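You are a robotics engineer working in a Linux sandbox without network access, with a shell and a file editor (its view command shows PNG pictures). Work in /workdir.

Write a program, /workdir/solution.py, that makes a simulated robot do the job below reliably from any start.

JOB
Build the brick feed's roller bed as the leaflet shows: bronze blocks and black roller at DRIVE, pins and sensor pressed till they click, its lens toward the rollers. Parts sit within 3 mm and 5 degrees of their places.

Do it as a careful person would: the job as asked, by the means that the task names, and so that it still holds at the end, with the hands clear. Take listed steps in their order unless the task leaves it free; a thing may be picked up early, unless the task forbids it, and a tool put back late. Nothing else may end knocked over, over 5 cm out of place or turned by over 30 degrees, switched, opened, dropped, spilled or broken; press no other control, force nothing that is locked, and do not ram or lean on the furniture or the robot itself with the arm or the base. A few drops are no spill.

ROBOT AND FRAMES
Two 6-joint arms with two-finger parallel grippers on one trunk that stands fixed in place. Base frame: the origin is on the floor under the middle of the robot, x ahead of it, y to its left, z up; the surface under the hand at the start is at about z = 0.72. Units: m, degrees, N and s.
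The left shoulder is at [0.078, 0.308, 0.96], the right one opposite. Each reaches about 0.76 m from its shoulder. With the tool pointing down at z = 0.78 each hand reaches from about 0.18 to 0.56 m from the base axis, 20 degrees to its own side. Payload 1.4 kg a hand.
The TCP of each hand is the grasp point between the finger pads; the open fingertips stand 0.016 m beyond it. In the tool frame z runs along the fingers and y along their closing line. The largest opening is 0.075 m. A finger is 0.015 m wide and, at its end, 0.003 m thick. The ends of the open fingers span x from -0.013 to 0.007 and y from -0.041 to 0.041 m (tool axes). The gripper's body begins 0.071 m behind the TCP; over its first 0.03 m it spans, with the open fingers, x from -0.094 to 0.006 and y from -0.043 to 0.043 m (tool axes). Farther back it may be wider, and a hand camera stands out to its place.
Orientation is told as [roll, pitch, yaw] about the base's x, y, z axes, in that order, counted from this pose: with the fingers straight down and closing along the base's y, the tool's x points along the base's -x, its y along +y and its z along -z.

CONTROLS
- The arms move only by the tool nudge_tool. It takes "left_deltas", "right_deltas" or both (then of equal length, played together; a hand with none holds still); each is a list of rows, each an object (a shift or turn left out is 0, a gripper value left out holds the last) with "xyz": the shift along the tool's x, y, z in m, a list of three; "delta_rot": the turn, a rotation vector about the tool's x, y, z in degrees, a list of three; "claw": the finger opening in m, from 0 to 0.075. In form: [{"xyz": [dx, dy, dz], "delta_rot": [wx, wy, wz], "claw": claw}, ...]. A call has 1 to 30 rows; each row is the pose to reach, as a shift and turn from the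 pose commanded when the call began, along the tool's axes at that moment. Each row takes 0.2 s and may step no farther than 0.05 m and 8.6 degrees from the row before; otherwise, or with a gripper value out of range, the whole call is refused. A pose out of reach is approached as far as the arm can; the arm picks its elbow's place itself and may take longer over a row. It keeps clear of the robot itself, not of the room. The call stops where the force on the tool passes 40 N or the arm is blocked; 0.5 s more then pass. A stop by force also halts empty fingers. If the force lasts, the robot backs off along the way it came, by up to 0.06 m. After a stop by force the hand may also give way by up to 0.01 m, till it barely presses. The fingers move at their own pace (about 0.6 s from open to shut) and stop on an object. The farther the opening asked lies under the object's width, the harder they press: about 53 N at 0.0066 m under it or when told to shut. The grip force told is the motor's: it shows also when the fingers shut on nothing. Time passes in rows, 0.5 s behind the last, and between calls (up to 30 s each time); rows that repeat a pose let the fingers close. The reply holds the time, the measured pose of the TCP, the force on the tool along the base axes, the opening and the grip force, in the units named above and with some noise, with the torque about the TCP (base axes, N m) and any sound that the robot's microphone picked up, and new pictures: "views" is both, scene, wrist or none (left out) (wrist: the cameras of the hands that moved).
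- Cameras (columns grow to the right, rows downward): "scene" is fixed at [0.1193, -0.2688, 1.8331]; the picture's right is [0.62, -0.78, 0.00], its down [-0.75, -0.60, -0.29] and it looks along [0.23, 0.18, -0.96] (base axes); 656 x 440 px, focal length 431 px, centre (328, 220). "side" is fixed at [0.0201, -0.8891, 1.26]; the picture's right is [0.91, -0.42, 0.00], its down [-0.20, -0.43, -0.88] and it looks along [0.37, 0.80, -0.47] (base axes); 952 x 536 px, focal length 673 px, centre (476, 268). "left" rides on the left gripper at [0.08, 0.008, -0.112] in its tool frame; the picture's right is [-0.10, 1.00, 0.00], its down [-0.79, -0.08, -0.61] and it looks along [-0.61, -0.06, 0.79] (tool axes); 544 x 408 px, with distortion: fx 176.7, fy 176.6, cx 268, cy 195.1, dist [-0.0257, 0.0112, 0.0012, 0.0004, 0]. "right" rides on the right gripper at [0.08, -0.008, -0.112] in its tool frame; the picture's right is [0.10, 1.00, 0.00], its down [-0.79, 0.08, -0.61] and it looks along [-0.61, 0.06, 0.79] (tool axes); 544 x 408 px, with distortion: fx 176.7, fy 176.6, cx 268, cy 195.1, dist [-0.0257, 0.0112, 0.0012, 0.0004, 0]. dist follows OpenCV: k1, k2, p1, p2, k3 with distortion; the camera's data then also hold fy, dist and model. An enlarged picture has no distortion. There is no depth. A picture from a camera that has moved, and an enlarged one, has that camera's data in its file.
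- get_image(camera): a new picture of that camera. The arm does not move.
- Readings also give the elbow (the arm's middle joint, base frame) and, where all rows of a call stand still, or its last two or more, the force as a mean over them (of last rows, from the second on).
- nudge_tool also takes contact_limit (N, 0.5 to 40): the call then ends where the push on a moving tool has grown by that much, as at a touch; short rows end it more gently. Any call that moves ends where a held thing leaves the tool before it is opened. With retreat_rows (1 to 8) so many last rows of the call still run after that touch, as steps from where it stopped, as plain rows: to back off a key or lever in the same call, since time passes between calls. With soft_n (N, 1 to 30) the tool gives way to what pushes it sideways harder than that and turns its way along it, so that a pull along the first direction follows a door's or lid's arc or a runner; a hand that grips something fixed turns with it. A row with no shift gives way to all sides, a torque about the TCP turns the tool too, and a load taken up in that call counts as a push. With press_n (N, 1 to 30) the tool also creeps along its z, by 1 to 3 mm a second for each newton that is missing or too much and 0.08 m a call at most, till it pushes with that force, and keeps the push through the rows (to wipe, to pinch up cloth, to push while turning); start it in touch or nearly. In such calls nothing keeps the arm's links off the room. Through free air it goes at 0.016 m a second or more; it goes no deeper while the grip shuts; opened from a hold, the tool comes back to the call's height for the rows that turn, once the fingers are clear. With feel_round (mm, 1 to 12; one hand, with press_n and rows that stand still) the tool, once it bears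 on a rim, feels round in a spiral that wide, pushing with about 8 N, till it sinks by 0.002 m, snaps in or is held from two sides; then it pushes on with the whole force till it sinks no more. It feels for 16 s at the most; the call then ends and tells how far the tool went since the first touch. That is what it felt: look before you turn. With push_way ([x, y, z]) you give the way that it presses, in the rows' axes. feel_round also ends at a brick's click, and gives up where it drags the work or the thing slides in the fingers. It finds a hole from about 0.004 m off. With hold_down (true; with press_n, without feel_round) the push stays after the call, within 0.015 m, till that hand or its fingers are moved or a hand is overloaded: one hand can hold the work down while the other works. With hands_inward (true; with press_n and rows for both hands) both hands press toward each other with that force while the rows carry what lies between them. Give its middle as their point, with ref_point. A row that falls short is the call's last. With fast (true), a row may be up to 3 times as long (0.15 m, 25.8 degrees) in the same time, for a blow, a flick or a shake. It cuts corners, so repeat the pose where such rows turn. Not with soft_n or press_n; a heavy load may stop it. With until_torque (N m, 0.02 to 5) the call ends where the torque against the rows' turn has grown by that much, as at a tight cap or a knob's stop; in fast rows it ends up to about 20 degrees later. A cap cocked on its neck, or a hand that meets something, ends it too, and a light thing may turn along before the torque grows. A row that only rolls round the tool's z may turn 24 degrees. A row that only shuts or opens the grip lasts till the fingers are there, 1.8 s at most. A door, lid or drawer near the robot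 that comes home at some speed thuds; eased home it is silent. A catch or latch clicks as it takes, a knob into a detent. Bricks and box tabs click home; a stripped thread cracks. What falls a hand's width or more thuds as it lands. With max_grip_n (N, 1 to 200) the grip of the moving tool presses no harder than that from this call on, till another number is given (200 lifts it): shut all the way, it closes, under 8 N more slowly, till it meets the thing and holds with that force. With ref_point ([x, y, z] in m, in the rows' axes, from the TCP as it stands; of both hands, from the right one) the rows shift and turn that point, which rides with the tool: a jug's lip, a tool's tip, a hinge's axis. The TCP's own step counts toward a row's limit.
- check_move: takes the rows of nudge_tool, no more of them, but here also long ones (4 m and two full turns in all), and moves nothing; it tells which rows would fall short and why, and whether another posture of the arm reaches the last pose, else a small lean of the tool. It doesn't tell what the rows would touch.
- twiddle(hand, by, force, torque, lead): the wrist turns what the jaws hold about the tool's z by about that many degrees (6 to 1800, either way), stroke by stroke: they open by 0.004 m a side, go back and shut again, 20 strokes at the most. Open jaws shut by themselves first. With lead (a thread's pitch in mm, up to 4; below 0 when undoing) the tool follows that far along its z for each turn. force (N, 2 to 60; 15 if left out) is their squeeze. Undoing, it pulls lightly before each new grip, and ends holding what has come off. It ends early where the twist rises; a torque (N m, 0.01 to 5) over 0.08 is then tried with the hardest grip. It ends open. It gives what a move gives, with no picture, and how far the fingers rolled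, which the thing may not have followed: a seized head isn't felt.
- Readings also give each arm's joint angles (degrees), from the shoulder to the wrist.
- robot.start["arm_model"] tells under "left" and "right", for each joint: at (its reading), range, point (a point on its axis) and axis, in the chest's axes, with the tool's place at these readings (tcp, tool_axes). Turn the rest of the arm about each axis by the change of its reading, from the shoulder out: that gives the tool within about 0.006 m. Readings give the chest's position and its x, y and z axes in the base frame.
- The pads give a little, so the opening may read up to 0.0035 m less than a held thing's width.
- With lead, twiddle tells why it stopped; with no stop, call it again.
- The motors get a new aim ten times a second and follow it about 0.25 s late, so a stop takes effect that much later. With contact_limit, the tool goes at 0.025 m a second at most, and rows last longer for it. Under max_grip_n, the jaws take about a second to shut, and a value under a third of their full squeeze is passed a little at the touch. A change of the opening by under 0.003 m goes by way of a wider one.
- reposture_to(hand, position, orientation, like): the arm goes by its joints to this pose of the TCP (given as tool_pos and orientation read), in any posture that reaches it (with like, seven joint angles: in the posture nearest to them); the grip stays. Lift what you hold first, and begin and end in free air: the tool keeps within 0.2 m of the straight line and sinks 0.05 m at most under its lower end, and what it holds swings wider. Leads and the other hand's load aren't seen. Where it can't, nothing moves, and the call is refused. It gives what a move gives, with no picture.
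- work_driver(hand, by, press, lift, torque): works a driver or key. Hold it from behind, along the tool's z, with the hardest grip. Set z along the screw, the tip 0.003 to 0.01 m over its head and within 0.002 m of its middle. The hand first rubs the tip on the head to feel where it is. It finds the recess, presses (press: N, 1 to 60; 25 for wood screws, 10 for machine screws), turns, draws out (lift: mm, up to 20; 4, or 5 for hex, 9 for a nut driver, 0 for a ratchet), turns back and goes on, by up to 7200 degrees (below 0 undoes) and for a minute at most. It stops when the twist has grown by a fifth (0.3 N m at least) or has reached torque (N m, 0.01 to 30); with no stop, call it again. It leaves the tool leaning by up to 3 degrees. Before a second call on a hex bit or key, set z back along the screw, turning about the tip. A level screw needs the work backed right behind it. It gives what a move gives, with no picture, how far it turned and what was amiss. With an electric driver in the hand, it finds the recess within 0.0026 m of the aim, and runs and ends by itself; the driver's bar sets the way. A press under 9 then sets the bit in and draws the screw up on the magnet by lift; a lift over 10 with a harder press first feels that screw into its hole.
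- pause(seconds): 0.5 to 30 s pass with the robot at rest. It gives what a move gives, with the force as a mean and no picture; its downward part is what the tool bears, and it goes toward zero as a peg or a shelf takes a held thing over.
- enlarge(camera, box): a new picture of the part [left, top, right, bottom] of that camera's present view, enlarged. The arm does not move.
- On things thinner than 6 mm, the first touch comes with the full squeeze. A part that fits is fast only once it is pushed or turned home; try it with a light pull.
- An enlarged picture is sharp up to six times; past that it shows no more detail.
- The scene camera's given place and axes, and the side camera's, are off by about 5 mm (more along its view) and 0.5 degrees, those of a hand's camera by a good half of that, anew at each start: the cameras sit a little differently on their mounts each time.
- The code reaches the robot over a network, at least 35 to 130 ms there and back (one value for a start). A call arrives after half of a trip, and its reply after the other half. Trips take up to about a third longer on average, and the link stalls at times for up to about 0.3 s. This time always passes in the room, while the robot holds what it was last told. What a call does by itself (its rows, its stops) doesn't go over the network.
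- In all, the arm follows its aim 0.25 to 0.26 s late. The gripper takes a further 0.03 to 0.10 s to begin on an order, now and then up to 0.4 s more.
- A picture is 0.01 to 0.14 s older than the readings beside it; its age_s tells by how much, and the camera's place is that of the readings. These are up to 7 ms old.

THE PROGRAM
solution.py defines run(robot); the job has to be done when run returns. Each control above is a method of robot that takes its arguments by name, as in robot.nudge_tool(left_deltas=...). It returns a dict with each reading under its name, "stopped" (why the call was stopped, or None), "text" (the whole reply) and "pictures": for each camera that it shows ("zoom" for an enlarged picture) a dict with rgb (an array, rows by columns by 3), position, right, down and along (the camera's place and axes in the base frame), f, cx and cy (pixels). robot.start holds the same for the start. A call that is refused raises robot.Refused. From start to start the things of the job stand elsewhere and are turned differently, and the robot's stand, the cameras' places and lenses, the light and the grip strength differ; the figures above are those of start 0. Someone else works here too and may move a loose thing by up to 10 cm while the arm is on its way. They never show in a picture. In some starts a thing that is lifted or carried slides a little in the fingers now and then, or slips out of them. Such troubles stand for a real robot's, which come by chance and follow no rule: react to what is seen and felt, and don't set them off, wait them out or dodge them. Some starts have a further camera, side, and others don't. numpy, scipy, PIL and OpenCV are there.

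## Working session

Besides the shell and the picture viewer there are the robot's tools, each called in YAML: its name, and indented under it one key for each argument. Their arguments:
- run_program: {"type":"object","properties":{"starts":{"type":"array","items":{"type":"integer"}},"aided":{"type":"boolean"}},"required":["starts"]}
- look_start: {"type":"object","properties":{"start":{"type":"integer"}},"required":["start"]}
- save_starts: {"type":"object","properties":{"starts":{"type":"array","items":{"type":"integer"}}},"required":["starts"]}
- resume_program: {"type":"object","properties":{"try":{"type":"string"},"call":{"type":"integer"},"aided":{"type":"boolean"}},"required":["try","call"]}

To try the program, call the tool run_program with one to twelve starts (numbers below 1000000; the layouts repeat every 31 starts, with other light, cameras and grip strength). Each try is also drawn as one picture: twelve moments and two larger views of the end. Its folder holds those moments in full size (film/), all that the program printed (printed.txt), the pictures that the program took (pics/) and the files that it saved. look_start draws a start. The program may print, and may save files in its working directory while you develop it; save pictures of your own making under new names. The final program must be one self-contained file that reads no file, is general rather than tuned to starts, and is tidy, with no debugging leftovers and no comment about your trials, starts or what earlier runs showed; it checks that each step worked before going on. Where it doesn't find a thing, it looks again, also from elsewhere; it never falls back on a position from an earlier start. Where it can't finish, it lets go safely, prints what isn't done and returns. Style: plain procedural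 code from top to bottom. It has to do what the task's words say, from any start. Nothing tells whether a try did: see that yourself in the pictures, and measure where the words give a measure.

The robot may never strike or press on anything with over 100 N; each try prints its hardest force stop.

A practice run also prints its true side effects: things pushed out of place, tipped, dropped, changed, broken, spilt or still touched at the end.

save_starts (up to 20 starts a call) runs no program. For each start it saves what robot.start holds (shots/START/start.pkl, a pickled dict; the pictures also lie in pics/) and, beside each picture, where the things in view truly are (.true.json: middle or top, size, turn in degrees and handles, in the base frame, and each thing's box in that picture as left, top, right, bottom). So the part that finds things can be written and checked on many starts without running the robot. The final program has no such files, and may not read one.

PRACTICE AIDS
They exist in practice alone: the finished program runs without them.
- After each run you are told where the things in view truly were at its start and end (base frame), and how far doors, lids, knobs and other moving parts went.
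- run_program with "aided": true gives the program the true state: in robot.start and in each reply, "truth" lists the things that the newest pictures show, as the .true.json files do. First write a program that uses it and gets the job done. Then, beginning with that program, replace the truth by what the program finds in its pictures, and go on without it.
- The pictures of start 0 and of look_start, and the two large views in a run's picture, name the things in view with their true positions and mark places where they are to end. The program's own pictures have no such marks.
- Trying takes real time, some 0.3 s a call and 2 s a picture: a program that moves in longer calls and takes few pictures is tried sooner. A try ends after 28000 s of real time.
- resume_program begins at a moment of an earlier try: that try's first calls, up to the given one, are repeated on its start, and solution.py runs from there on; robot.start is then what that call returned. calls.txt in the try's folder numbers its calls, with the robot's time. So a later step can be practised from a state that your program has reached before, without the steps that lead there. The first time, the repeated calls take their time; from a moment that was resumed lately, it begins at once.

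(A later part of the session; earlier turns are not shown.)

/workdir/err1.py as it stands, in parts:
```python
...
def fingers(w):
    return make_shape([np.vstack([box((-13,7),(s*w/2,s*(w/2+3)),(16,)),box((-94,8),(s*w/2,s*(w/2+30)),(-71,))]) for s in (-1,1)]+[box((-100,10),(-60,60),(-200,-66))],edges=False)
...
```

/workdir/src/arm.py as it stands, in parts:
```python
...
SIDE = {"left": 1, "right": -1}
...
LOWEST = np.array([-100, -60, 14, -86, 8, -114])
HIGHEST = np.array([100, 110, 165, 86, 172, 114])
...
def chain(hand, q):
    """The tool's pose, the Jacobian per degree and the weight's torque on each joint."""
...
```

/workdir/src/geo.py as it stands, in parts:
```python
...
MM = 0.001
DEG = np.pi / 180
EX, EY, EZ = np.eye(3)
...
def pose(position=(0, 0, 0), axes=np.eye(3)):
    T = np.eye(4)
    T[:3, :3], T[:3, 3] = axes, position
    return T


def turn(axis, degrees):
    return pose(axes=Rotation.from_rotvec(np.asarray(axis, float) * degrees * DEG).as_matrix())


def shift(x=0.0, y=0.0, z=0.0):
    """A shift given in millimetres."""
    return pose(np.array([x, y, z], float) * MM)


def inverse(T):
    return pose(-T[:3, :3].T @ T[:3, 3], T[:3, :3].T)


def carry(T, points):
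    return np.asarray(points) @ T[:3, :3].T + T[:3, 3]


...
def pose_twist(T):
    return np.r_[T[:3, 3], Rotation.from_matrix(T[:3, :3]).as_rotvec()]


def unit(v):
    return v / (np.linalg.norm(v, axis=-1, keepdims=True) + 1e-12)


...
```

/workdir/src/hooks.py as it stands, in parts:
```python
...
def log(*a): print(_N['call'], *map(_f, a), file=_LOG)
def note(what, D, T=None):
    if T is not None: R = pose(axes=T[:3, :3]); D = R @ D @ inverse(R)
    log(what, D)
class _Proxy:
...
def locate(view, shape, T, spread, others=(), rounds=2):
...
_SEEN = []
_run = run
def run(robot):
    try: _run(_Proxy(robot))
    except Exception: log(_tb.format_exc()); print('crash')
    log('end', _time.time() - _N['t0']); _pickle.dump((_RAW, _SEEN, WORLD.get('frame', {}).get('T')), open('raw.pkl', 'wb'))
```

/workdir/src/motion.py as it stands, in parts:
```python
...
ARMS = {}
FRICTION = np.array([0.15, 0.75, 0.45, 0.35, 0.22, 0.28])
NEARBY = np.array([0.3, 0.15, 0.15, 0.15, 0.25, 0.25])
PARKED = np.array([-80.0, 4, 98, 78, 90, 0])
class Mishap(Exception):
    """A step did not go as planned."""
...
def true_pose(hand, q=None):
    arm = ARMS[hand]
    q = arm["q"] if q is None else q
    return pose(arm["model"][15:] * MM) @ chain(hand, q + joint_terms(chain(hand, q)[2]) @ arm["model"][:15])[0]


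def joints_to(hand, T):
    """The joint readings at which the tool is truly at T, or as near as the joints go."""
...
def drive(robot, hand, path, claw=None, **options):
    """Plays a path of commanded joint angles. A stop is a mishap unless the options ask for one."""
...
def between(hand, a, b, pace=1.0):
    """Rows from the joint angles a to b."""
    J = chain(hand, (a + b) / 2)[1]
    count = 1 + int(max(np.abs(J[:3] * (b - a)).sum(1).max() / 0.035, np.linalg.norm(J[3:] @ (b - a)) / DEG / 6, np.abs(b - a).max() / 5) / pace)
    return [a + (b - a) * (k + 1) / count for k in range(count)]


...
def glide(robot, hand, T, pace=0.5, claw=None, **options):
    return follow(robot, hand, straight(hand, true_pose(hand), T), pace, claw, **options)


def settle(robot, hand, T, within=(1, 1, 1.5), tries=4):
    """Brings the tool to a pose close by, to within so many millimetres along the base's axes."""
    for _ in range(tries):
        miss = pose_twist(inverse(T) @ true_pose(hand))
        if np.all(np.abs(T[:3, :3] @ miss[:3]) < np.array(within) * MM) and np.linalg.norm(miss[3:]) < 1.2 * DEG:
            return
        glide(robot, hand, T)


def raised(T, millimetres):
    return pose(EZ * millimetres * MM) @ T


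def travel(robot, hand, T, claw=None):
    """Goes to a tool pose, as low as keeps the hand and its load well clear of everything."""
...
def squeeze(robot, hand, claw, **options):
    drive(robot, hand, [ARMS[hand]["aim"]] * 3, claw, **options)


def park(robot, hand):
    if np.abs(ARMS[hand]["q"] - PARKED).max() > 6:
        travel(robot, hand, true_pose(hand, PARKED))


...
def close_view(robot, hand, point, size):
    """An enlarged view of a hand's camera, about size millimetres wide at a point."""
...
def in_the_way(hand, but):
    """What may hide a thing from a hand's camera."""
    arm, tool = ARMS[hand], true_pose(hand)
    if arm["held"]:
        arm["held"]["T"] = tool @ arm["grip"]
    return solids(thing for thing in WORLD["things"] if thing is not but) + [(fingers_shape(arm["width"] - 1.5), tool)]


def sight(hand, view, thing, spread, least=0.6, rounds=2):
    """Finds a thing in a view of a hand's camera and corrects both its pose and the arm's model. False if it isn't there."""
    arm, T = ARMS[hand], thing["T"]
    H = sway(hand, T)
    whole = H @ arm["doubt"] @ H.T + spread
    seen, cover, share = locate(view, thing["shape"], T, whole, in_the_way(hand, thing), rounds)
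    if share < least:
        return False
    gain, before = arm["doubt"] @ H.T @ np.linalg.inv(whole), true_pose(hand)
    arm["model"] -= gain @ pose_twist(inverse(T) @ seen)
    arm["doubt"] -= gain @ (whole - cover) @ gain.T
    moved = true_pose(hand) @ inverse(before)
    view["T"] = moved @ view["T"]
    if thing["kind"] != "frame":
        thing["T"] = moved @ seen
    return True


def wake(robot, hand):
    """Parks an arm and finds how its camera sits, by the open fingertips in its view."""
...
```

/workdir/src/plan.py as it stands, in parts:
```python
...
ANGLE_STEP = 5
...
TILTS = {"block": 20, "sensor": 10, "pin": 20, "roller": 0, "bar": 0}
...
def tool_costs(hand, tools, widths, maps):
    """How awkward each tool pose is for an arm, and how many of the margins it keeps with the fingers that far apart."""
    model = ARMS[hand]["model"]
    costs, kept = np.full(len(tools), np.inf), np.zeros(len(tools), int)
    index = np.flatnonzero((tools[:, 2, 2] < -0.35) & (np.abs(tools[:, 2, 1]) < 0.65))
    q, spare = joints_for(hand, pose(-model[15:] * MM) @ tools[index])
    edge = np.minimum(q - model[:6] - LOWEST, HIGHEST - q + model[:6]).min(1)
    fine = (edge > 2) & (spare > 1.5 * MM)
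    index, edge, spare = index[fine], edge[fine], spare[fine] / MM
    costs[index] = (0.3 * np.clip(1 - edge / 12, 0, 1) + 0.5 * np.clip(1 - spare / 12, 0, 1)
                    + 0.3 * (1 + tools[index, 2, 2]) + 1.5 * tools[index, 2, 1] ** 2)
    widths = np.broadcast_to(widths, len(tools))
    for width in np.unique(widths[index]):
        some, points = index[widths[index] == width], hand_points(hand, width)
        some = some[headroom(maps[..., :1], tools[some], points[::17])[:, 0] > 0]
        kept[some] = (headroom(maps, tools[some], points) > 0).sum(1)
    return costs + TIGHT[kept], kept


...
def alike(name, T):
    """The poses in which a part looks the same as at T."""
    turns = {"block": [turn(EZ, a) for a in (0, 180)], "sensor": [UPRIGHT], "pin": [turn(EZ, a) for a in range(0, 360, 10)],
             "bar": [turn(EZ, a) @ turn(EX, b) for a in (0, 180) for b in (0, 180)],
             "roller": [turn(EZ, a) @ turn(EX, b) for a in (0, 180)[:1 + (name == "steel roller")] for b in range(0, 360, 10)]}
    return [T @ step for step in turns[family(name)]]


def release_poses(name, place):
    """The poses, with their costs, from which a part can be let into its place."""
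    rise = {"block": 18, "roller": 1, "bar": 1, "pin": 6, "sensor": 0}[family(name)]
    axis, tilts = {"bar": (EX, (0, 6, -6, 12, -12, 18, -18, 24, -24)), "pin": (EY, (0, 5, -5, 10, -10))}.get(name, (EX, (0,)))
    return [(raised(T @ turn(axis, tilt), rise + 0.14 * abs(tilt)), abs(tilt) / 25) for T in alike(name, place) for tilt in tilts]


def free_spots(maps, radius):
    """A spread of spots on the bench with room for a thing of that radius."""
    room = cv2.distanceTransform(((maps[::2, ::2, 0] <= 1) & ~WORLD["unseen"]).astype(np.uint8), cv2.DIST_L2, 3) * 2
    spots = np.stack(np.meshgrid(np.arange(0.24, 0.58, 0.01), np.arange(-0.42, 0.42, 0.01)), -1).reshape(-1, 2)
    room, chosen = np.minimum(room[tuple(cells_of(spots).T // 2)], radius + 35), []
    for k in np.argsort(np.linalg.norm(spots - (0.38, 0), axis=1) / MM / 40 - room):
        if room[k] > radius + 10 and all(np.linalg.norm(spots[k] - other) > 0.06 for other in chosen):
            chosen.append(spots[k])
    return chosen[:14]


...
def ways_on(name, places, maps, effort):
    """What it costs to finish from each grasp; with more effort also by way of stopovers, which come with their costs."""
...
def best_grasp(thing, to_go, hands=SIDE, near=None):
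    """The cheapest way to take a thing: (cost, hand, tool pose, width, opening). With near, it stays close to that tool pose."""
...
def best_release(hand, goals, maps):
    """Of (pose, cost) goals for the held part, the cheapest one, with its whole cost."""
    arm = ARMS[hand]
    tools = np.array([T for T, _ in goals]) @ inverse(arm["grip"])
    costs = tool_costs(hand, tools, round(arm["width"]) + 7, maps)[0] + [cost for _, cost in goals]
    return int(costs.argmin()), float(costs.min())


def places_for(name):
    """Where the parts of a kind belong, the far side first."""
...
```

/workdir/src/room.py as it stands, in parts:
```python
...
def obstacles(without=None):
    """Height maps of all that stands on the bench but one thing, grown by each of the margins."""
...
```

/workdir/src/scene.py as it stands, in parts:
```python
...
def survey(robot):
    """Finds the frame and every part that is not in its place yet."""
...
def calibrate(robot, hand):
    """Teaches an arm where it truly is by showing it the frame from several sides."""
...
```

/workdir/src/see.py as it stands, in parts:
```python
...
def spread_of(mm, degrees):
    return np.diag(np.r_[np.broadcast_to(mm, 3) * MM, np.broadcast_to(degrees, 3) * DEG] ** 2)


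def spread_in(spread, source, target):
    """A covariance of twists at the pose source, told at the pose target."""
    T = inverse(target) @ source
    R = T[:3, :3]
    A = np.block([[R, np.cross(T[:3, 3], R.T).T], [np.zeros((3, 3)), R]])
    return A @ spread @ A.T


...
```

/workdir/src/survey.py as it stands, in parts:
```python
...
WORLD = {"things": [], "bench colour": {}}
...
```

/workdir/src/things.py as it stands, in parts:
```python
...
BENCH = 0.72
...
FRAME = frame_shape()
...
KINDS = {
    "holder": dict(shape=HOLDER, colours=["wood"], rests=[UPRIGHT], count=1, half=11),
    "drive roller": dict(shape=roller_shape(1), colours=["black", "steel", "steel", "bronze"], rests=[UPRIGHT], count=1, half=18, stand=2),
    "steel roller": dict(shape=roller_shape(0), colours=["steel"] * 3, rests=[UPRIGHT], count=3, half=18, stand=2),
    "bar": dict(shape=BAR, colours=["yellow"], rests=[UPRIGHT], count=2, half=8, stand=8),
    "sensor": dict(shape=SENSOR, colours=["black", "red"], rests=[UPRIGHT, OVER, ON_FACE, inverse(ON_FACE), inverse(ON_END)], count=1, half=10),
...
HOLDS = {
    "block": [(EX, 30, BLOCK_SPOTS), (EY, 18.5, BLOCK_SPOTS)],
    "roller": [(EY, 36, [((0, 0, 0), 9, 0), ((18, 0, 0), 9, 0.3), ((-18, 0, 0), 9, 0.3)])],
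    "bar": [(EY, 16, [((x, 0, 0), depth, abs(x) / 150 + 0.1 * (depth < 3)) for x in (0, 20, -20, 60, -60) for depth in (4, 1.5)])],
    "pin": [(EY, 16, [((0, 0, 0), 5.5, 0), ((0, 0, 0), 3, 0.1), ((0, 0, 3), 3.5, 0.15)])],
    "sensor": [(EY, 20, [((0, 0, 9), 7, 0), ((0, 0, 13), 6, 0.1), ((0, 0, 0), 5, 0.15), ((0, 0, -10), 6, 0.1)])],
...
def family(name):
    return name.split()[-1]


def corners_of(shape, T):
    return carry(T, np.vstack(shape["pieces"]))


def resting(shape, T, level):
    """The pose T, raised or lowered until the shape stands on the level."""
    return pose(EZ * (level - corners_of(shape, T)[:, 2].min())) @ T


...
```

```bash
cd /workdir; python - <<'E'
s=open('src/motion.py').read()
s=s.replace('''FRICTION = np.array([0.15, 0.75, 0.45, 0.35, 0.22, 0.28])''','''FRICTION = np.array([0.15, 0.6, 0.25, 0.2, 0.22, 0.2])
STIFFNESS = np.array([1.4, 1.4, 1.4, 0.175, 0.175, 0.175])''')
s=s.replace('''def raised(T, millimetres):''','''def bear(robot, hand, T, force, point, rows=4):
    """Commands the tool beyond the pose T, so far that it pushes with a force at a point of the tool."""
    arm, q = ARMS[hand], joints_to(hand, T)
    torque = chain(hand, q)[1].T / DEG @ np.r_[force, np.cross(T[:3, :3] @ point, force)]
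    give = torque / STIFFNESS
    lead = FRICTION * np.clip((q + give - arm["q"]) / 0.3, -1, 1)
    aim = np.clip(q + arm["droop"] + give + lead, LOWEST, HIGHEST)
    rows = max(rows, len(between(hand, arm["aim"], aim, 0.4)))
    return drive(robot, hand, list(np.linspace(arm["aim"], aim, rows + 1)[1:]) + [aim])


def ease(robot, hand):
    """Takes the push off a tool, so that it stays where it is."""
    arm = ARMS[hand]
    drive(robot, hand, between(hand, arm["aim"], arm["q"] + arm["droop"], 0.3))


def raised(T, millimetres):''')
s=s.replace("def settle(robot, hand, T, within=(1, 1, 1.5), tries=4):","def settle(robot, hand, T, within, tries=5):")
s=s.replace('''            return
        glide(robot, hand, T)''','''            return True
        glide(robot, hand, T)
    return False''')
s=s.replace("drive(robot, hand, [ARMS[hand][\"aim\"]] * 3, claw, **options)","drive(robot, hand, [ARMS[hand][\"aim\"]] * 2, claw, **options)")
open('src/motion.py','w').write(s)
s=open('src/plan.py').read()
a=s.index('def release_poses'); b=s.index('def free_spots')
s=s[:a]+'''def release_poses(name, place):
    """The poses, with their costs, from which a part can be let into its place. A block goes in leaning a little."""
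    rise, axis, tilts = {"block": (18, EX, (6, -6)), "roller": (0, EX, (0,)), "sensor": (0, EX, (0,)), "pin": (3, EY, (0, 5, -5, 10, -10)),
                         "bar": (1, EX, (0, 6, -6, 12, -12, 18, -18, 24, -24))}[family(name)]
    return [(raised(T @ turn(axis, tilt), rise + 0.14 * abs(tilt)), abs(tilt) / 25) for T in alike(name, place) for tilt in tilts]


'''+s[b:]
s=s.replace("0.5 * np.clip(1 - spare / 12, 0, 1)","0.4 * np.clip(1 - spare / 12, 0, 1) + 0.3 * np.clip(1 - spare / 60, 0, 1)")
open('src/plan.py','w').write(s)
E
cat > src/job.py <<'E'


# ------------------------------------------------------------------ taking a part

VIEW_SIZE = {"block": 70, "pin": 75, "sensor": 85, "roller": 230, "bar": 230}
GRIP = {"block": 40, "pin": 40, "sensor": 40, "roller": 50, "bar": 50}


def backed_off(tool, millimetres):
    """The tool pose drawn back upward, between the planes of its fingers."""
    return pose(unit(EZ - tool[2, 1] * tool[:3, 1]) * millimetres * MM) @ tool


def lying_spread(thing, mm, degrees):
    """The covariance of a thing that lies on something."""
    reach = thing["shape"]["radius"] / MM
    return spread_in(spread_of((mm, mm, 0.7), (1, 1, min(degrees, 60 * mm / reach))), pose(thing["T"][:3, 3]), thing["T"])


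def look_at(robot, hand, thing, mm=1.5):
    view = close_view(robot, hand, carry(thing["T"], thing["shape"]["middle"]), VIEW_SIZE[family(thing["kind"])] + 15 * mm)
    if not sight(hand, view, thing, lying_spread(thing, mm, 2.5 * mm)):
        raise Mishap(f"a {thing['kind']} is not where it was")


def look_in_hand(robot, hand, view=None):
    """Finds how the held part sits in the fingers."""
    arm, tool = ARMS[hand], true_pose(hand)
    thing, T = arm["held"], tool @ arm["grip"]
    plays = (1,) if view else (1, 3)
    view = view or close_view(robot, hand, carry(T, thing["shape"]["middle"]), VIEW_SIZE[family(thing["kind"])])
    for play in plays:
        spread = spread_in(spread_of((1.5 * play, 0.5, 1.5 * play), (1.5, 3 * play, 1.5)), tool @ shift(z=10), T)
        seen, _, share = locate(view, thing["shape"], T, spread, in_the_way(hand, thing), 3 * play)
        if share > 0.65:
            arm["grip"], thing["T"] = inverse(tool) @ seen, seen
            return
    raise Mishap(f"a {thing['kind']} is not in the fingers as it should be")


def pick(robot, thing, to_go):
    """Takes a part in the way that is cheapest to finish from. Gives the hand that holds it."""
    _, hand, tool, width, opening = best_grasp(thing, to_go)
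    arm = ARMS[hand]
    park(robot, "left" if hand == "right" else "right")
    if not arm.get("calibrated"):
        calibrate(robot, hand)
    travel(robot, hand, backed_off(tool, 55), opening)
    look_at(robot, hand, thing, 2.5)
    cost, hand, tool, width, opening = best_grasp(thing, to_go, [hand], tool)
    if not np.isfinite(cost):
        raise Mishap(f"a {thing['kind']} can't be taken as planned")
    grasp = inverse(thing["T"]) @ tool
    glide(robot, hand, backed_off(tool, 28), claw=opening)
    look_at(robot, hand, thing)
    tool = thing["T"] @ grasp
    settle(robot, hand, backed_off(tool, 22), (1.3, 1.3, 5))
    glide(robot, hand, backed_off(tool, 1), 0.2)
    settle(robot, hand, tool, (2, 2, 1.6))
    note("grasp miss", inverse(tool) @ true_pose(hand), tool)
    squeeze(robot, hand, 0, max_grip_n=GRIP[family(thing["kind"])])
    if not width - 4.5 < arm["width"] < width + 6:
        raise Mishap(f"the fingers missed a {thing['kind']}")
    grip = inverse(true_pose(hand)) @ thing["T"]
    grip[:3, :3] = Rotation.align_vectors([EY], [grip[:3, :3] @ closing_axis(thing["kind"], grip)])[0].as_matrix() @ grip[:3, :3]
    grip[1, 3] = 0
    arm.update(held=thing, grip=grip)
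    glide(robot, hand, raised(true_pose(hand), 35))
    look_in_hand(robot, hand)
    return hand


def closing_axis(name, grip):
    """The direction in a held part's frame along which the fingers lie flat on it."""
    if family(name) in ("pin", "roller"):
        return unit(grip[1, :3] * ((1, 1, 0) if name == "pin" else (0, 1, 1)))
    return max((sign * axis for axis, _, _ in HOLDS[family(name)] for sign in (1, -1)), key=lambda axis: axis @ grip[1, :3])


# ------------------------------------------------------------------ putting a part down or in

def held_pose(hand):
    return true_pose(hand) @ ARMS[hand]["grip"]


def let_go(robot, hand):
    arm = ARMS[hand]
    ease(robot, hand)
    arm["held"]["T"], arm["held"] = held_pose(hand), None
    squeeze(robot, hand, min(arm["width"] + 9, 75), max_grip_n=200)
    glide(robot, hand, backed_off(true_pose(hand), 35), 0.3)


def put_down(robot, hand, T):
    """Sets the held part on the bench at the pose T."""
    arm = ARMS[hand]
    travel(robot, hand, raised(T, 25) @ inverse(arm["grip"]))
    look_in_hand(robot, hand)
    thing, free = arm["held"], arm["force"][2]
    for depth in (-2, 1.5, 4, 7):
        glide(robot, hand, raised(T, -depth) @ inverse(arm["grip"]), 0.2)
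        if arm["force"][2] > free + 2.5 or depth > 0 and held_pose(hand)[2, 3] > T[2, 3] + (3 - depth) * MM:
            break
    note("set down", inverse(T) @ held_pose(hand), T)
    let_go(robot, hand)
    thing["T"] = righted(thing)


def righted(thing):
    """The resting pose that a part on the bench falls to."""
    T, rests = thing["T"], KINDS[thing["kind"]]["rests"]
    ups = [sign * rest[2, :3] for rest in rests for sign in (1, -1)]
    if family(thing["kind"]) in ("pin", "roller"):
        ups = [unit(T[2, :3] * ((1, 1, 0) if thing["kind"] == "pin" else (0, 1, 1)))]
    up = max(ups, key=lambda u: u @ T[2, :3])
    return resting(thing["shape"], pose(T[:3, 3], Rotation.align_vectors([EZ], [T[:3, :3] @ up])[0].as_matrix() @ T[:3, :3]), BENCH)


def take_aim(robot, hand, place):
    """Looks at the frame and the held part together."""
    arm = ARMS[hand]
    view = close_view(robot, hand, (held_pose(hand)[:3, 3] + place[:3, 3]) / 2, max(150, VIEW_SIZE[family(arm["held"]["kind"])]))
    if not sight(hand, view, WORLD["frame"], spread_of(0.05, 0.02), 0.5):
        raise Mishap("the hand's camera does not find the frame")
    look_in_hand(robot, hand, view)


# For each kind: the point that goes in first, and how far above its seat the part is when that point touches (mm).
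ENTRY = {"block": ((0, 0, -13), 26), "roller": ((0, 0, 0), 14), "bar": ((0, 0, -5), 8), "pin": ((0, 0, -28.6), 20), "sensor": ((0, 0, -20), 11)}


def work_in(robot, hand, place, release):
    """Lowers the held part, turned as in the pose release, until it has entered its place."""
    arm, kind = ARMS[hand], family(ARMS[hand]["held"]["kind"])
    entry = ENTRY[kind][1]
    nose = np.array(ENTRY[kind][0]) * MM * np.sign(release[2, 2] + 1e-6)
    seat = carry(place, np.array(ENTRY[kind][0]) * MM)
    side = unit(release[:3, 2] * (1, 1, 0)) * (kind == "block")

    def tool(height, aside=0 * EZ):
        return pose(seat + height * MM * EZ + aside * MM - release[:3, :3] @ nose, release[:3, :3]) @ inverse(arm["grip"])

    def miss():
        return (carry(held_pose(hand), nose) - seat) / MM

    def push(height, aside, force):
        bear(robot, hand, tool(height, aside), np.array(force), carry(arm["grip"], nose))
        log("push", height, np.array(force), "->", miss(), "F", arm["force"])

    travel(robot, hand, tool(entry + 28))
    look_in_hand(robot, hand)
    take_aim(robot, hand, place)
    for attempt in range(7):
        glide(robot, hand, tool(entry + 9, 2.5 * side))
        take_aim(robot, hand, place)
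        settle(robot, hand, tool(entry + 7, 2.5 * side), (1.2 if kind == "block" else 0.8, 0.8, 3))
        log("hover", miss(), "F", arm["force"])
        glide(robot, hand, tool(entry - 3, 2.5 * side), 0.1)
        log("down", miss(), "F", arm["force"])
        for step in range(3):
            if miss()[2] < entry - 4.5:
                break
            way = unit(miss() * (1, 1, 0) + 2 * side)
            push(entry - 5, 0 * EZ, (-0.5 - 0.5 * step) * (way + EZ))
        if miss()[2] < entry - 3.5:
            break
        take_aim(robot, hand, place)
        log("stuck at", miss())
    else:
        raise Mishap("a part does not go in")
    depth = max((carry(release, nose) - seat)[2] / MM - 3, 0)
    push(depth, 0 * EZ, -1.0 * EZ)
    if kind in ("pin", "sensor"):
        for force in (3, 6, 10, 14, 18, 23):
            push(miss()[2], miss() * (1, 1, 0), -force * EZ)
    take_aim(robot, hand, place)
    log("in at", miss())


def check_seat(robot, hand, thing, place):
    """Whether a part sits in its place, as the hand's camera sees it."""
    view = close_view(robot, hand, place[:3, 3], max(130, VIEW_SIZE[family(thing["kind"])]))
    sight(hand, view, WORLD["frame"], spread_of(0.05, 0.02), 0.5)
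    place = min(alike(thing["kind"], place), key=lambda T: np.linalg.norm(pose_twist(inverse(T) @ thing["T"])[3:]))
    spread = spread_in(spread_of((0.7, 0.7, 5), 1.5), pose(place[:3, 3]), place)
    thing["T"], _, share = locate(view, thing["shape"], raised(place, 2), spread, in_the_way(hand, thing), 3)
    note("seat", inverse(place) @ thing["T"], place)
    thing["placed"] = share > 0.55 and np.abs(corners_of(thing["shape"], thing["T"]) - corners_of(thing["shape"], place)).max() < 2.5 * MM
    return thing["placed"]


# ------------------------------------------------------------------ the job

STEPS = ["bronze block", "nylon block", "drive roller", "steel roller", "bar", "pin", "sensor"]


def open_places(name):
    taken = [thing["T"][:3, 3] for thing in WORLD["things"] if thing["kind"] == name and thing.get("placed")]
    return [place for place in places_for(name) if all(np.linalg.norm(place[:3, 3] - spot) > 0.02 for spot in taken)]


def move_one(robot, name):
    """Brings one part of a kind into its place, or a step nearer to it."""
    places, maps = open_places(name), obstacles()
    loose = [thing for thing in WORLD["things"] if thing["kind"] == name and not thing.get("placed")]
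    if not loose:
        raise Mishap(f"a {name} is missing")
    for effort, fair in enumerate((1.7, 4, np.inf)):
        to_go, stops, onward = ways_on(name, places, maps, effort)
        cost, thing = min(((best_grasp(thing, to_go)[0], thing) for thing in loose), key=lambda pair: pair[0])
        if cost < fair:
            break
    else:
        raise Mishap(f"no way to take a {name}")
    log("PLAN", name, cost, effort, thing["T"][:3, 3] * 1000)
    hand = pick(robot, thing, to_go)
    arm, maps = ARMS[hand], obstacles(thing)
    goals = [(goal, place) for place in places for goal in release_poses(name, place)]
    k, direct = best_release(hand, [goal for goal, _ in goals], maps)
    if direct > 1.3:
        if not len(stops):
            _, stops, onward = ways_on(name, places, maps, 2)
        axis = closing_axis(name, arm["grip"])
        square = pose(axes=Rotation.align_vectors([EY], [axis])[0].as_matrix()) if family(name) in ("pin", "roller") else np.eye(4)
        tilts = range(-TILTS[family(name)], TILTS[family(name)] + 1, ANGLE_STEP)
        ways = [(T @ square @ turn(axis, tilt), cost + abs(tilt) / 50) for T, cost in zip(stops, onward) if np.isfinite(cost) for tilt in tilts]
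        j, roundabout = best_release(hand, [(raised(T, 1), cost) for T, cost in ways], maps)
        log("direct", direct, "roundabout", roundabout)
        if roundabout < direct:
            return put_down(robot, hand, resting(thing["shape"], ways[j][0], BENCH))
    if not np.isfinite(direct):
        raise Mishap(f"nowhere to put a {name}")
    (release, _), place = goals[k]
    log("PUT", hand, direct, inverse(WORLD["frame"]["T"]) @ release, "q", joints_to(hand, release @ inverse(arm["grip"])))
    work_in(robot, hand, place, release)
    let_go(robot, hand)
    if not check_seat(robot, hand, thing, place):
        raise Mishap(f"a {name} is not seated")


def recover(robot):
    for hand, arm in ARMS.items():
        if arm["held"]:
            raise SystemExit
        if np.abs(arm["q"] - PARKED).max() > 6:
            glide(robot, hand, backed_off(true_pose(hand), 30))
    survey(robot)


def run(robot):
    if not resume():
        for hand in SIDE:
            wake(robot, hand)
        survey(robot)
    for name in STEPS:
        mishaps = 0
        while open_places(name):
            try:
                move_one(robot, name)
                checkpoint()
            except Mishap as mishap:
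                log("MISHAP", mishap)
                mishaps += 1
                if mishaps > 2:
                    return
                recover(robot)
    for hand in SIDE:
        park(robot, hand)
E
python - <<'E'
s=open('/workdir/src/hooks.py').read()
s=s.replace("_run = run\n",'''def checkpoint():
    W = dict(WORLD, things=[{k: v for k, v in t.items() if k != 'shape'} for t in WORLD['things']]); W.pop('frame')
    import zlib; open('state%d.z' % _N['call'], 'wb').write(zlib.compress(_pickle.dumps((W, {h: dict(a, lens=dict(a['lens'], memo={}, rgb=a['lens']['rgb'] * 0)) for h, a in ARMS.items()}, _N['scene'])), 1)); log('checkpoint')
def resume():
    if not RESUME: return False
    import zlib, base64; W, A, _N['scene'] = _pickle.loads(zlib.decompress(base64.b64decode(RESUME))); WORLD.update(W); ARMS.update(A)
    for t in WORLD['things']: t['shape'] = FRAME if t['kind'] == 'frame' else KINDS[t['kind']]['shape']
    WORLD['frame'] = WORLD['things'][0]; _N['proxy'].start = dict(_N['proxy'].start, pictures={'scene': _N['scene']}); _N['call'] = RESUME_CALL
    return True
_run = run
''').replace("    try: _run(_Proxy(robot))\n    except Exception:","""    _N['proxy'] = _Proxy(robot)
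    if not RESUME: _N['scene'] = dict(robot.start['pictures']['scene']); _N['scene']['rgb'] = _N['scene']['rgb'] * 0
    try: _run(_N['proxy'])
    except BaseException:""")
open('/workdir/src/hooks.py','w').write(s)
E
cat > b.sh <<'E'
#!/bin/sh
# b.sh [state file|-] [extra.py] : development build
cd /workdir; cat src/geo.py src/see.py src/arm.py src/things.py src/survey.py src/room.py src/motion.py src/scene.py src/plan.py src/job.py $2 src/hooks.py > solution.py
if [ -f "$1" ]; then echo "RESUME='$(base64 -w0 $1)'; RESUME_CALL=$(basename $1 .z | tr -d a-z)" >> solution.py; else echo "RESUME=None" >> solution.py; fi
python -m py_compile solution.py
E
./b.sh
```

```text
(no output)
```

run_program:
  starts: [5]

```text
start 5: the program ran to its end; ended at 276 s after 151 calls; force stops 0; side effects: rb block4 is still touched; picture: runs/012_start5/film.png
truly, at the start (base frame, m): bronze bearing block middle [0.37, 0.114, 0.733], turned 22.0 degrees; bronze bearing block middle [0.363, 0.031, 0.733], turned -136.0 degrees; nylon bearing block middle [0.446, 0.146, 0.733], turned 26.0 degrees; nylon bearing block middle [0.497, 0.121, 0.733], turned 91.0 degrees; nylon bearing block middle [0.541, 0.154, 0.733], turned -93.0 degrees; nylon bearing block middle [0.601, 0.115, 0.733], turned -23.0 degrees; nylon bearing block middle [0.714, 0.228, 0.733], turned 130.0 degrees; nylon bearing block middle [0.553, 0.105, 0.733], turned -67.0 degrees; drive roller middle [0.46, -0.431, 0.74], turned 180.0 degrees; steel roller middle [0.527, -0.425, 0.74], turned 180.0 degrees; steel roller middle [0.593, -0.425, 0.74], turned 180.0 degrees; steel roller middle [0.66, -0.425, 0.74], turned 180.0 degrees; keeper bar middle [0.56, 0.055, 0.733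], turned 0.0 degrees; keeper bar middle [0.541, 0.006, 0.733], turned -2.0 degrees; lock pin middle [0.352, -0.081, 0.728], turned -52.0 degrees; lock pin middle [0.342, -0.113, 0.728], turned 89.0 degrees
truly, at the end (base frame, m): bronze bearing block middle [0.64, -0.07, 0.763], turned -90.0 degrees; bronze bearing block middle [0.5, -0.07, 0.763], turned -90.0 degrees; nylon bearing block middle [0.446, 0.146, 0.733], turned 26.0 degrees; nylon bearing block middle [0.645, -0.19, 0.789], turned 90.0 degrees; nylon bearing block middle [0.541, 0.154, 0.733], turned -93.0 degrees; nylon bearing block middle [0.601, 0.115, 0.733], turned -23.0 degrees; nylon bearing block middle [0.714, 0.228, 0.733], turned 130.0 degrees; nylon bearing block middle [0.553, 0.105, 0.733], turned -67.0 degrees; drive roller middle [0.46, -0.431, 0.74], turned 180.0 degrees; steel roller middle [0.527, -0.425, 0.74], turned 180.0 degrees; steel roller middle [0.593, -0.425, 0.74], turned 180.0 degrees; steel roller middle [0.66, -0.425, 0.74], turned 180.0 degrees; keeper bar middle [0.56, 0.055, 0.733], turned 0.0 degrees; keeper bar middle [0.541, 0.006, 0.733], turned -2.0 degrees; lock pin middle [0.352, -0.081, 0.728], turned -52.0 degrees; lock pin middle [0.342, -0.113, 0.728], turned 89.0 degrees
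crash
```

```bash
cd /workdir; grep -v "  >" runs/012_start5/log.txt | cut -c1-170 | sed -n '3,200p'
```

```text
20 PLAN bronze block 0.27 0 [359.   23.5 732.7]
22   see frame 0.91 [ 6.5 17.9  8.7  1.4 -1.5  0.6]
24   see frame 0.94 [ 2.4 -3.9  0.8 -0.3 -0.3 -0.3]
26   see frame 0.49 [-3.9  2.2 -2.2 -0.   0.4  0.1]
28   see frame 0.91 [-0.5  1.   1.6  0.2 -0.1 -0. ]
30   see block 0.86 [-0.3  2.3 -2.6 -0.5 -0.1  0.5]
32   see block 0.88 [-0.2 -0.5  0.6 -0.2 -0.1 -0.1]
34 grasp miss [-0.2 -0.4  1.3  0.   0.1  0.1]
37   see block 0.81 [-0.8 -0.7  1.1  0.2 -0.1 -0.1]
37 PUT right 0.26 [-70.   90.   59.8  -4.7  -4.7  89.9] q [ 30.4  51.5  72.3  44.3  83.7 -60. ]
39   see block 0.92 [ 0.2  0.5  0.1  0.4 -0.  -0. ]
40   see frame 0.83 [ 4.1  0.4  0.3  0.7 -0.3 -0.1]
40   see block 0.96 [ 0.   0.   0.1  0.2  0.  -0. ]
42   see frame 0.86 [ 0.3  0.2 -0.6  0.1  0.  -0.1]
42   see block 0.96 [ 0.2  0.4  0.1  0.  -0.  -0.1]
43 hover [-2.7  0.2 32.8] F [-0.8 -0.3 -0.6]
44 down [-1.2 -0.4 26.8] F [-1.3  0.   3.3]
45 push 21 [ 0.5  0.1 -0.5] -> [ 1.6  0.4 18.7] F [-2.3 -1.5 -1.2]
46 push 15.91 [-0. -0. -1.] -> [ 1.3  0.6 18. ] F [2.  1.3 2.7]
47   see frame 0.92 [ 0.5 -1.3  3.4 -0.4 -0.2 -0.1]
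47   see block 0.99 [-0.1  0.2 -0.4 -0.1 -0.2  0. ]
47 in at [ 0.8  1.7 15. ]
51   see frame 0.91 [ 0.2  1.7  2.2 -0.1 -0.2  0.2]
51   see block 0.97 [ 0.2  1.6 -3.9  0.2  0.1 -0.1]
51 seat [ 0.2  1.6 -1.9  0.2  0.1 -0.1]
51 checkpoint
51 PLAN bronze block 0.48 0 [366.4 106.6 732.6]
53   see block 0.86 [-1.   0.9 -1.9  0.8 -0.   0.4]
55   see block 0.85 [ 0.1 -0.4  0.3 -0.  -0.   0.1]
59 grasp miss [ 1.4  1.1  1.2  0.4 -0.3  0.1]
62   see block 0.85 [ 0.6 -1.3  0.9 -2.8 -0.8  0.1]
62 PUT right 0.42 [ 70.   90.   59.8   4.7  -4.7 -89.9] q [ 26.   57.2  73.4   1.2 108.9  17.2]
64   see block 0.90 [-0.4  0.3  0.1  0.  -0.1  0.2]
65   see frame 0.81 [ 1.   1.1  0.5  0.3 -0.2 -0.1]
65   see block 0.92 [ 0.5  0.   0.2  0.1 -3.7 -0.1]
67   see frame 0.80 [ 0.6 -0.1 -0.1  0.1 -0.1 -0.1]
67   see block 0.96 [ 0.6 -0.3 -0.6 -0.   0.7  0.1]
72 hover [-3.7 -0.9 31.5] F [-0.8 -0.2 -1.5]
73 down [-1.1  0.6 25.4] F [-2.3 -0.7  1.3]
74 push 21 [ 0.5 -0.1 -0.5] -> [ 2.1 -0.4 21.1] F [-2.5 -0.5 -0.5]
75 push 15.91 [-0. -0. -1.] -> [ 1.6  1.2 16.9] F [ 1.  -0.4  1.8]
76   see frame 0.84 [-0.3  1.6  0.1 -0.  -0.1 -0. ]
76   see block 0.96 [-0.3  0.2  0.3 -0.   0.  -0. ]
76 in at [ 1.7 -0.2 16.9]
80   see frame 0.69 [ 1.3  0.4  1.2  0.1 -0.3  0. ]
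80   see block 0.94 [ 0.4 -0.2 -2.1  0.2  0.4  0.1]
80 seat [ 0.4 -0.2 -0.1  0.2  0.4  0.1]
80 checkpoint
80 PLAN nylon block 0.52 0 [493.6 112.5 733.1]
82   see block 0.92 [-1.1  0.8 -1.8 -0.4  0.7  0.4]
84   see block 0.84 [ 1.3 -1.2 -0.  -0.1  0.4 -0.1]
88 grasp miss [-0.7 -0.4 -0.6 -0.2  0.1 -0.1]
91   see block 0.83 [-0.7 -0.5  0.3 -0.4  2.5 -0.4]
91 PUT right 0.42 [ 70.  -30.   59.8   4.7   4.7  89.9] q [12.4 49.8 87.2 -5.5 97.8  8.4]
93   see block 0.81 [ 0.3  0.2 -0.2 -0.2 -0.  -0. ]
94   see frame 0.84 [-0.3  0.6 -0.1  0.1  0.  -0. ]
94   see block 0.90 [ 0.  -0.1 -0.7  0.1  5.2  0.2]
96   see frame 0.87 [-0.6  1.3  0.5  0.   0.1  0.1]
96   see block 0.89 [-0.2 -0.  -0.1 -0.3  0.3  0.3]
97 hover [ 3.1  0.1 34.3] F [-1.4 -0.6  0.9]
98 down [ 4.2 -0.6 25.3] F [-0.6 -0.3  1.3]
99 push 21 [-0.5  0.  -0.5] -> [ 5.   1.1 25. ] F [-0.7  0.7  3.2]
100 push 21 [-1.  -0.2 -1. ] -> [ 5.2 -0.6 24.6] F [ 0.6 -0.2  3.6]
101 push 21 [-1.5  0.1 -1.5] -> [ 4.4  1.5 24.1] F [0.9 0.1 4.2]
102   see frame 0.85 [-1.4  1.7 -0.7  0.1  0.3  0.2]
102   see block 0.95 [ 0.2  0.3  0.5  0.2 -0.1 -0.3]
102 stuck at [ 5.7 -0.  25.7]
104   see frame 0.88 [ 1.6 -1.5  2.1  0.  -0.2 -0.2]
104   see block 0.88 [-0.1 -0.  -0.3  0.2  0.1  0.1]
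105 hover [ 2.7  0.1 31.4] F [ 0.1  0.3 -0.4]
106 down [ 3.6  0.1 26.8] F [-0.6 -0.3  1.4]
107 push 21 [-0.5 -0.  -0.5] -> [ 1.3  1.2 24.1] F [ 0.6 -0.2  2.5]
108 push 21 [-0.9 -0.3 -1. ] -> [ 1.6 -0.5 24. ] F [0.5 1.  4. ]
109 push 21 [-1.5  0.2 -1.5] -> [ 1.   2.3 23.6] F [-0.2 -0.3  4.4]
110   see frame 0.86 [-1.9  1.7 -1.6 -0.   0.3  0.3]
110   see block 0.87 [ 0.1  0.3 -0.1  0.  -0.   0.2]
110 stuck at [ 2.6  0.6 25.5]
112   see frame 0.88 [ 1.7 -1.7  2.4  0.  -0.2 -0.3]
112   see block 0.87 [-0.1 -0.   0.2 -0.  -0.2 -0. ]
113 hover [ 1.4 -0.1 30.8] F [ 0.3  0.  -2. ]
114 down [ 4.2  0.9 29.6] F [ 0.  -0.3  0.7]
115 push 21 [-0.5 -0.1 -0.5] -> [ 0.3  0.6 24. ] F [-0.2 -0.4  3.7]
116 push 21 [-1.  -0.3 -1. ] -> [ 0.3  0.1 23.7] F [ 0.7 -0.6  2.7]
117 push 21 [-1.5 -0.  -1.5] -> [-0.3  2.1 23.6] F [0.2 0.1 3. ]
118   see frame 0.88 [-1.8  1.  -1.6 -0.1  0.3  0.2]
118   see block 0.91 [ 0.1 -0.3 -0.2 -0.   0.1 -0. ]
118 stuck at [ 1.2  0.5 25.4]
120   see frame 0.87 [ 1.7 -1.4  2.2  0.  -0.2 -0.2]
120   see block 0.88 [ 0.2 -0.6  0.3  0.3 -0.1  0.1]
122 hover [ 3.4  0.3 34. ] F [-0.5  0.6 -1.2]
123 down [ 3.9  0.4 26.9] F [-0.3  0.7  0.7]
124 push 21 [-0.5 -0.  -0.5] -> [ 2.2  0.3 24.4] F [0.  0.4 1.9]
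125 push 21 [-1.  -0.1 -1. ] -> [ 2.1  0.8 24. ] F [ 0.8 -0.7  3.3]
126 push 21 [-1.5 -0.3 -1.5] -> [ 1.9  0.4 23.4] F [-0.2 -0.6  3.6]
127   see frame 0.84 [-2.1  0.7 -1.6 -0.1  0.4  0.2]
127   see block 0.93 [-0.3  0.6  0.1 -0.1  0.  -0. ]
127 stuck at [ 3.3  0.1 25.4]
129   see frame 0.89 [ 1.3  0.5  2.2  0.1 -0.2  0. ]
129   see block 0.91 [-0.1  0.1 -0.   0.1 -0.1 -0.2]
130 hover [ 1.7  0.3 32.4] F [-0.6 -0.1 -0.3]
131 down [ 3.3  0.  27. ] F [-1.2 -0.2 -0.2]
132 push 21 [-0.5  0.  -0.5] -> [ 1.8  1.5 24.2] F [ 0.1 -0.8  1.8]
133 push 21 [-0.9 -0.4 -1. ] -> [ 2.  -0.7 24. ] F [-1.1  0.2  3. ]
134 push 21 [-1.5  0.3 -1.5] -> [ 1.4  2.5 23.5] F [-0.7 -0.5  3.4]
135   see frame 0.87 [-1.7  1.5 -1.4  0.   0.3  0.2]
135   see block 0.87 [ 0.1  0.1  0.1 -0.2  0.1  0.2]
135 stuck at [ 2.9  0.9 25.4]
137   see frame 0.88 [ 1.5 -1.3  2.  -0.  -0.2 -0.2]
137   see block 0.90 [-0.   0.7 -0.4  0.1 -0.1 -0.2]
138 hover [ 3.2  0.7 33.2] F [ 0.   0.6 -1. ]
139 down [ 4.5  0.8 28.5] F [0.2 0.9 0.7]
140 push 21 [-0.5 -0.1 -0.5] -> [ 1.   1.2 23.8] F [-0.3  0.1  1.9]
141 push 21 [-0.9 -0.4 -1. ] -> [ 1.2 -0.1 23.6] F [0.2 0.1 3.2]
142 push 21 [-1.5  0.  -1.5] -> [ 0.5  2.7 23.2] F [0.3 0.1 3.6]
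143   see frame 0.86 [-1.5  0.4 -1.7 -0.1  0.3  0.1]
143   see block 0.88 [ 0.2 -0.8  0.1 -0.1 -0.   0.2]
143 stuck at [ 1.9  1.3 25.3]
145   see frame 0.86 [ 1.3 -0.3  2.2 -0.1 -0.2 -0.1]
145   see block 0.85 [-0.2 -0.1  0.2  0.1 -0.3  0.1]
146 hover [ 1.6 -0.2 32. ] F [-0.6  0.4 -2. ]
147 down [ 3.4 -0.  27.5] F [-0.1 -0.6  0.6]
148 push 21 [-0.5  0.  -0.5] -> [ 2.9  0.7 24.1] F [ 0.8 -0.2  2.4]
149 push 21 [-1.  -0.1 -1. ] -> [ 3.2 -0.4 24. ] F [ 1.2 -0.2  2.8]
150 push 21 [-1.5  0.1 -1.5] -> [ 2.4  1.6 23.5] F [-0.5 -0.5  4.7]
151   see frame 0.86 [-1.8  1.3 -1.4  0.1  0.3  0.1]
151   see block 0.90 [ 0.2  0.3  0.  -0.   0.3 -0.2]
151 stuck at [ 4.   0.5 25.4]
151 MISHAP a part does not go in
151 Traceback (most recent call last):
  File "solution.py", line 1480, in run
    move_one(robot, name)
    ~~~~~~~~^^^^^^^^^^^^^
  File "solution.py", line 1456, in move_one
    work_in(robot, hand, place, release)
    ~~~~~~~^^^^^^^^^^^^^^^^^^^^^^^^^^^^^
  File "solution.py", line 1391, in work_in
    raise Mishap("a part does not go in")
<run_path>.Mishap: a part does not go in

During handling of the above exception, another exception occurred:

Traceback (most recent call last):
  File "solution.py", line 1546, in run
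    try: _run(_N['proxy'])
         ~~~~^^^^^^^^^^^^^
  File "solution.py", line 1487, in run
    recover(robot)
    ~~~~~~~^^^^^^^
  File "solution.py", line 1465, in recover
    raise SystemExit
SystemExit

151 end 524.40
```

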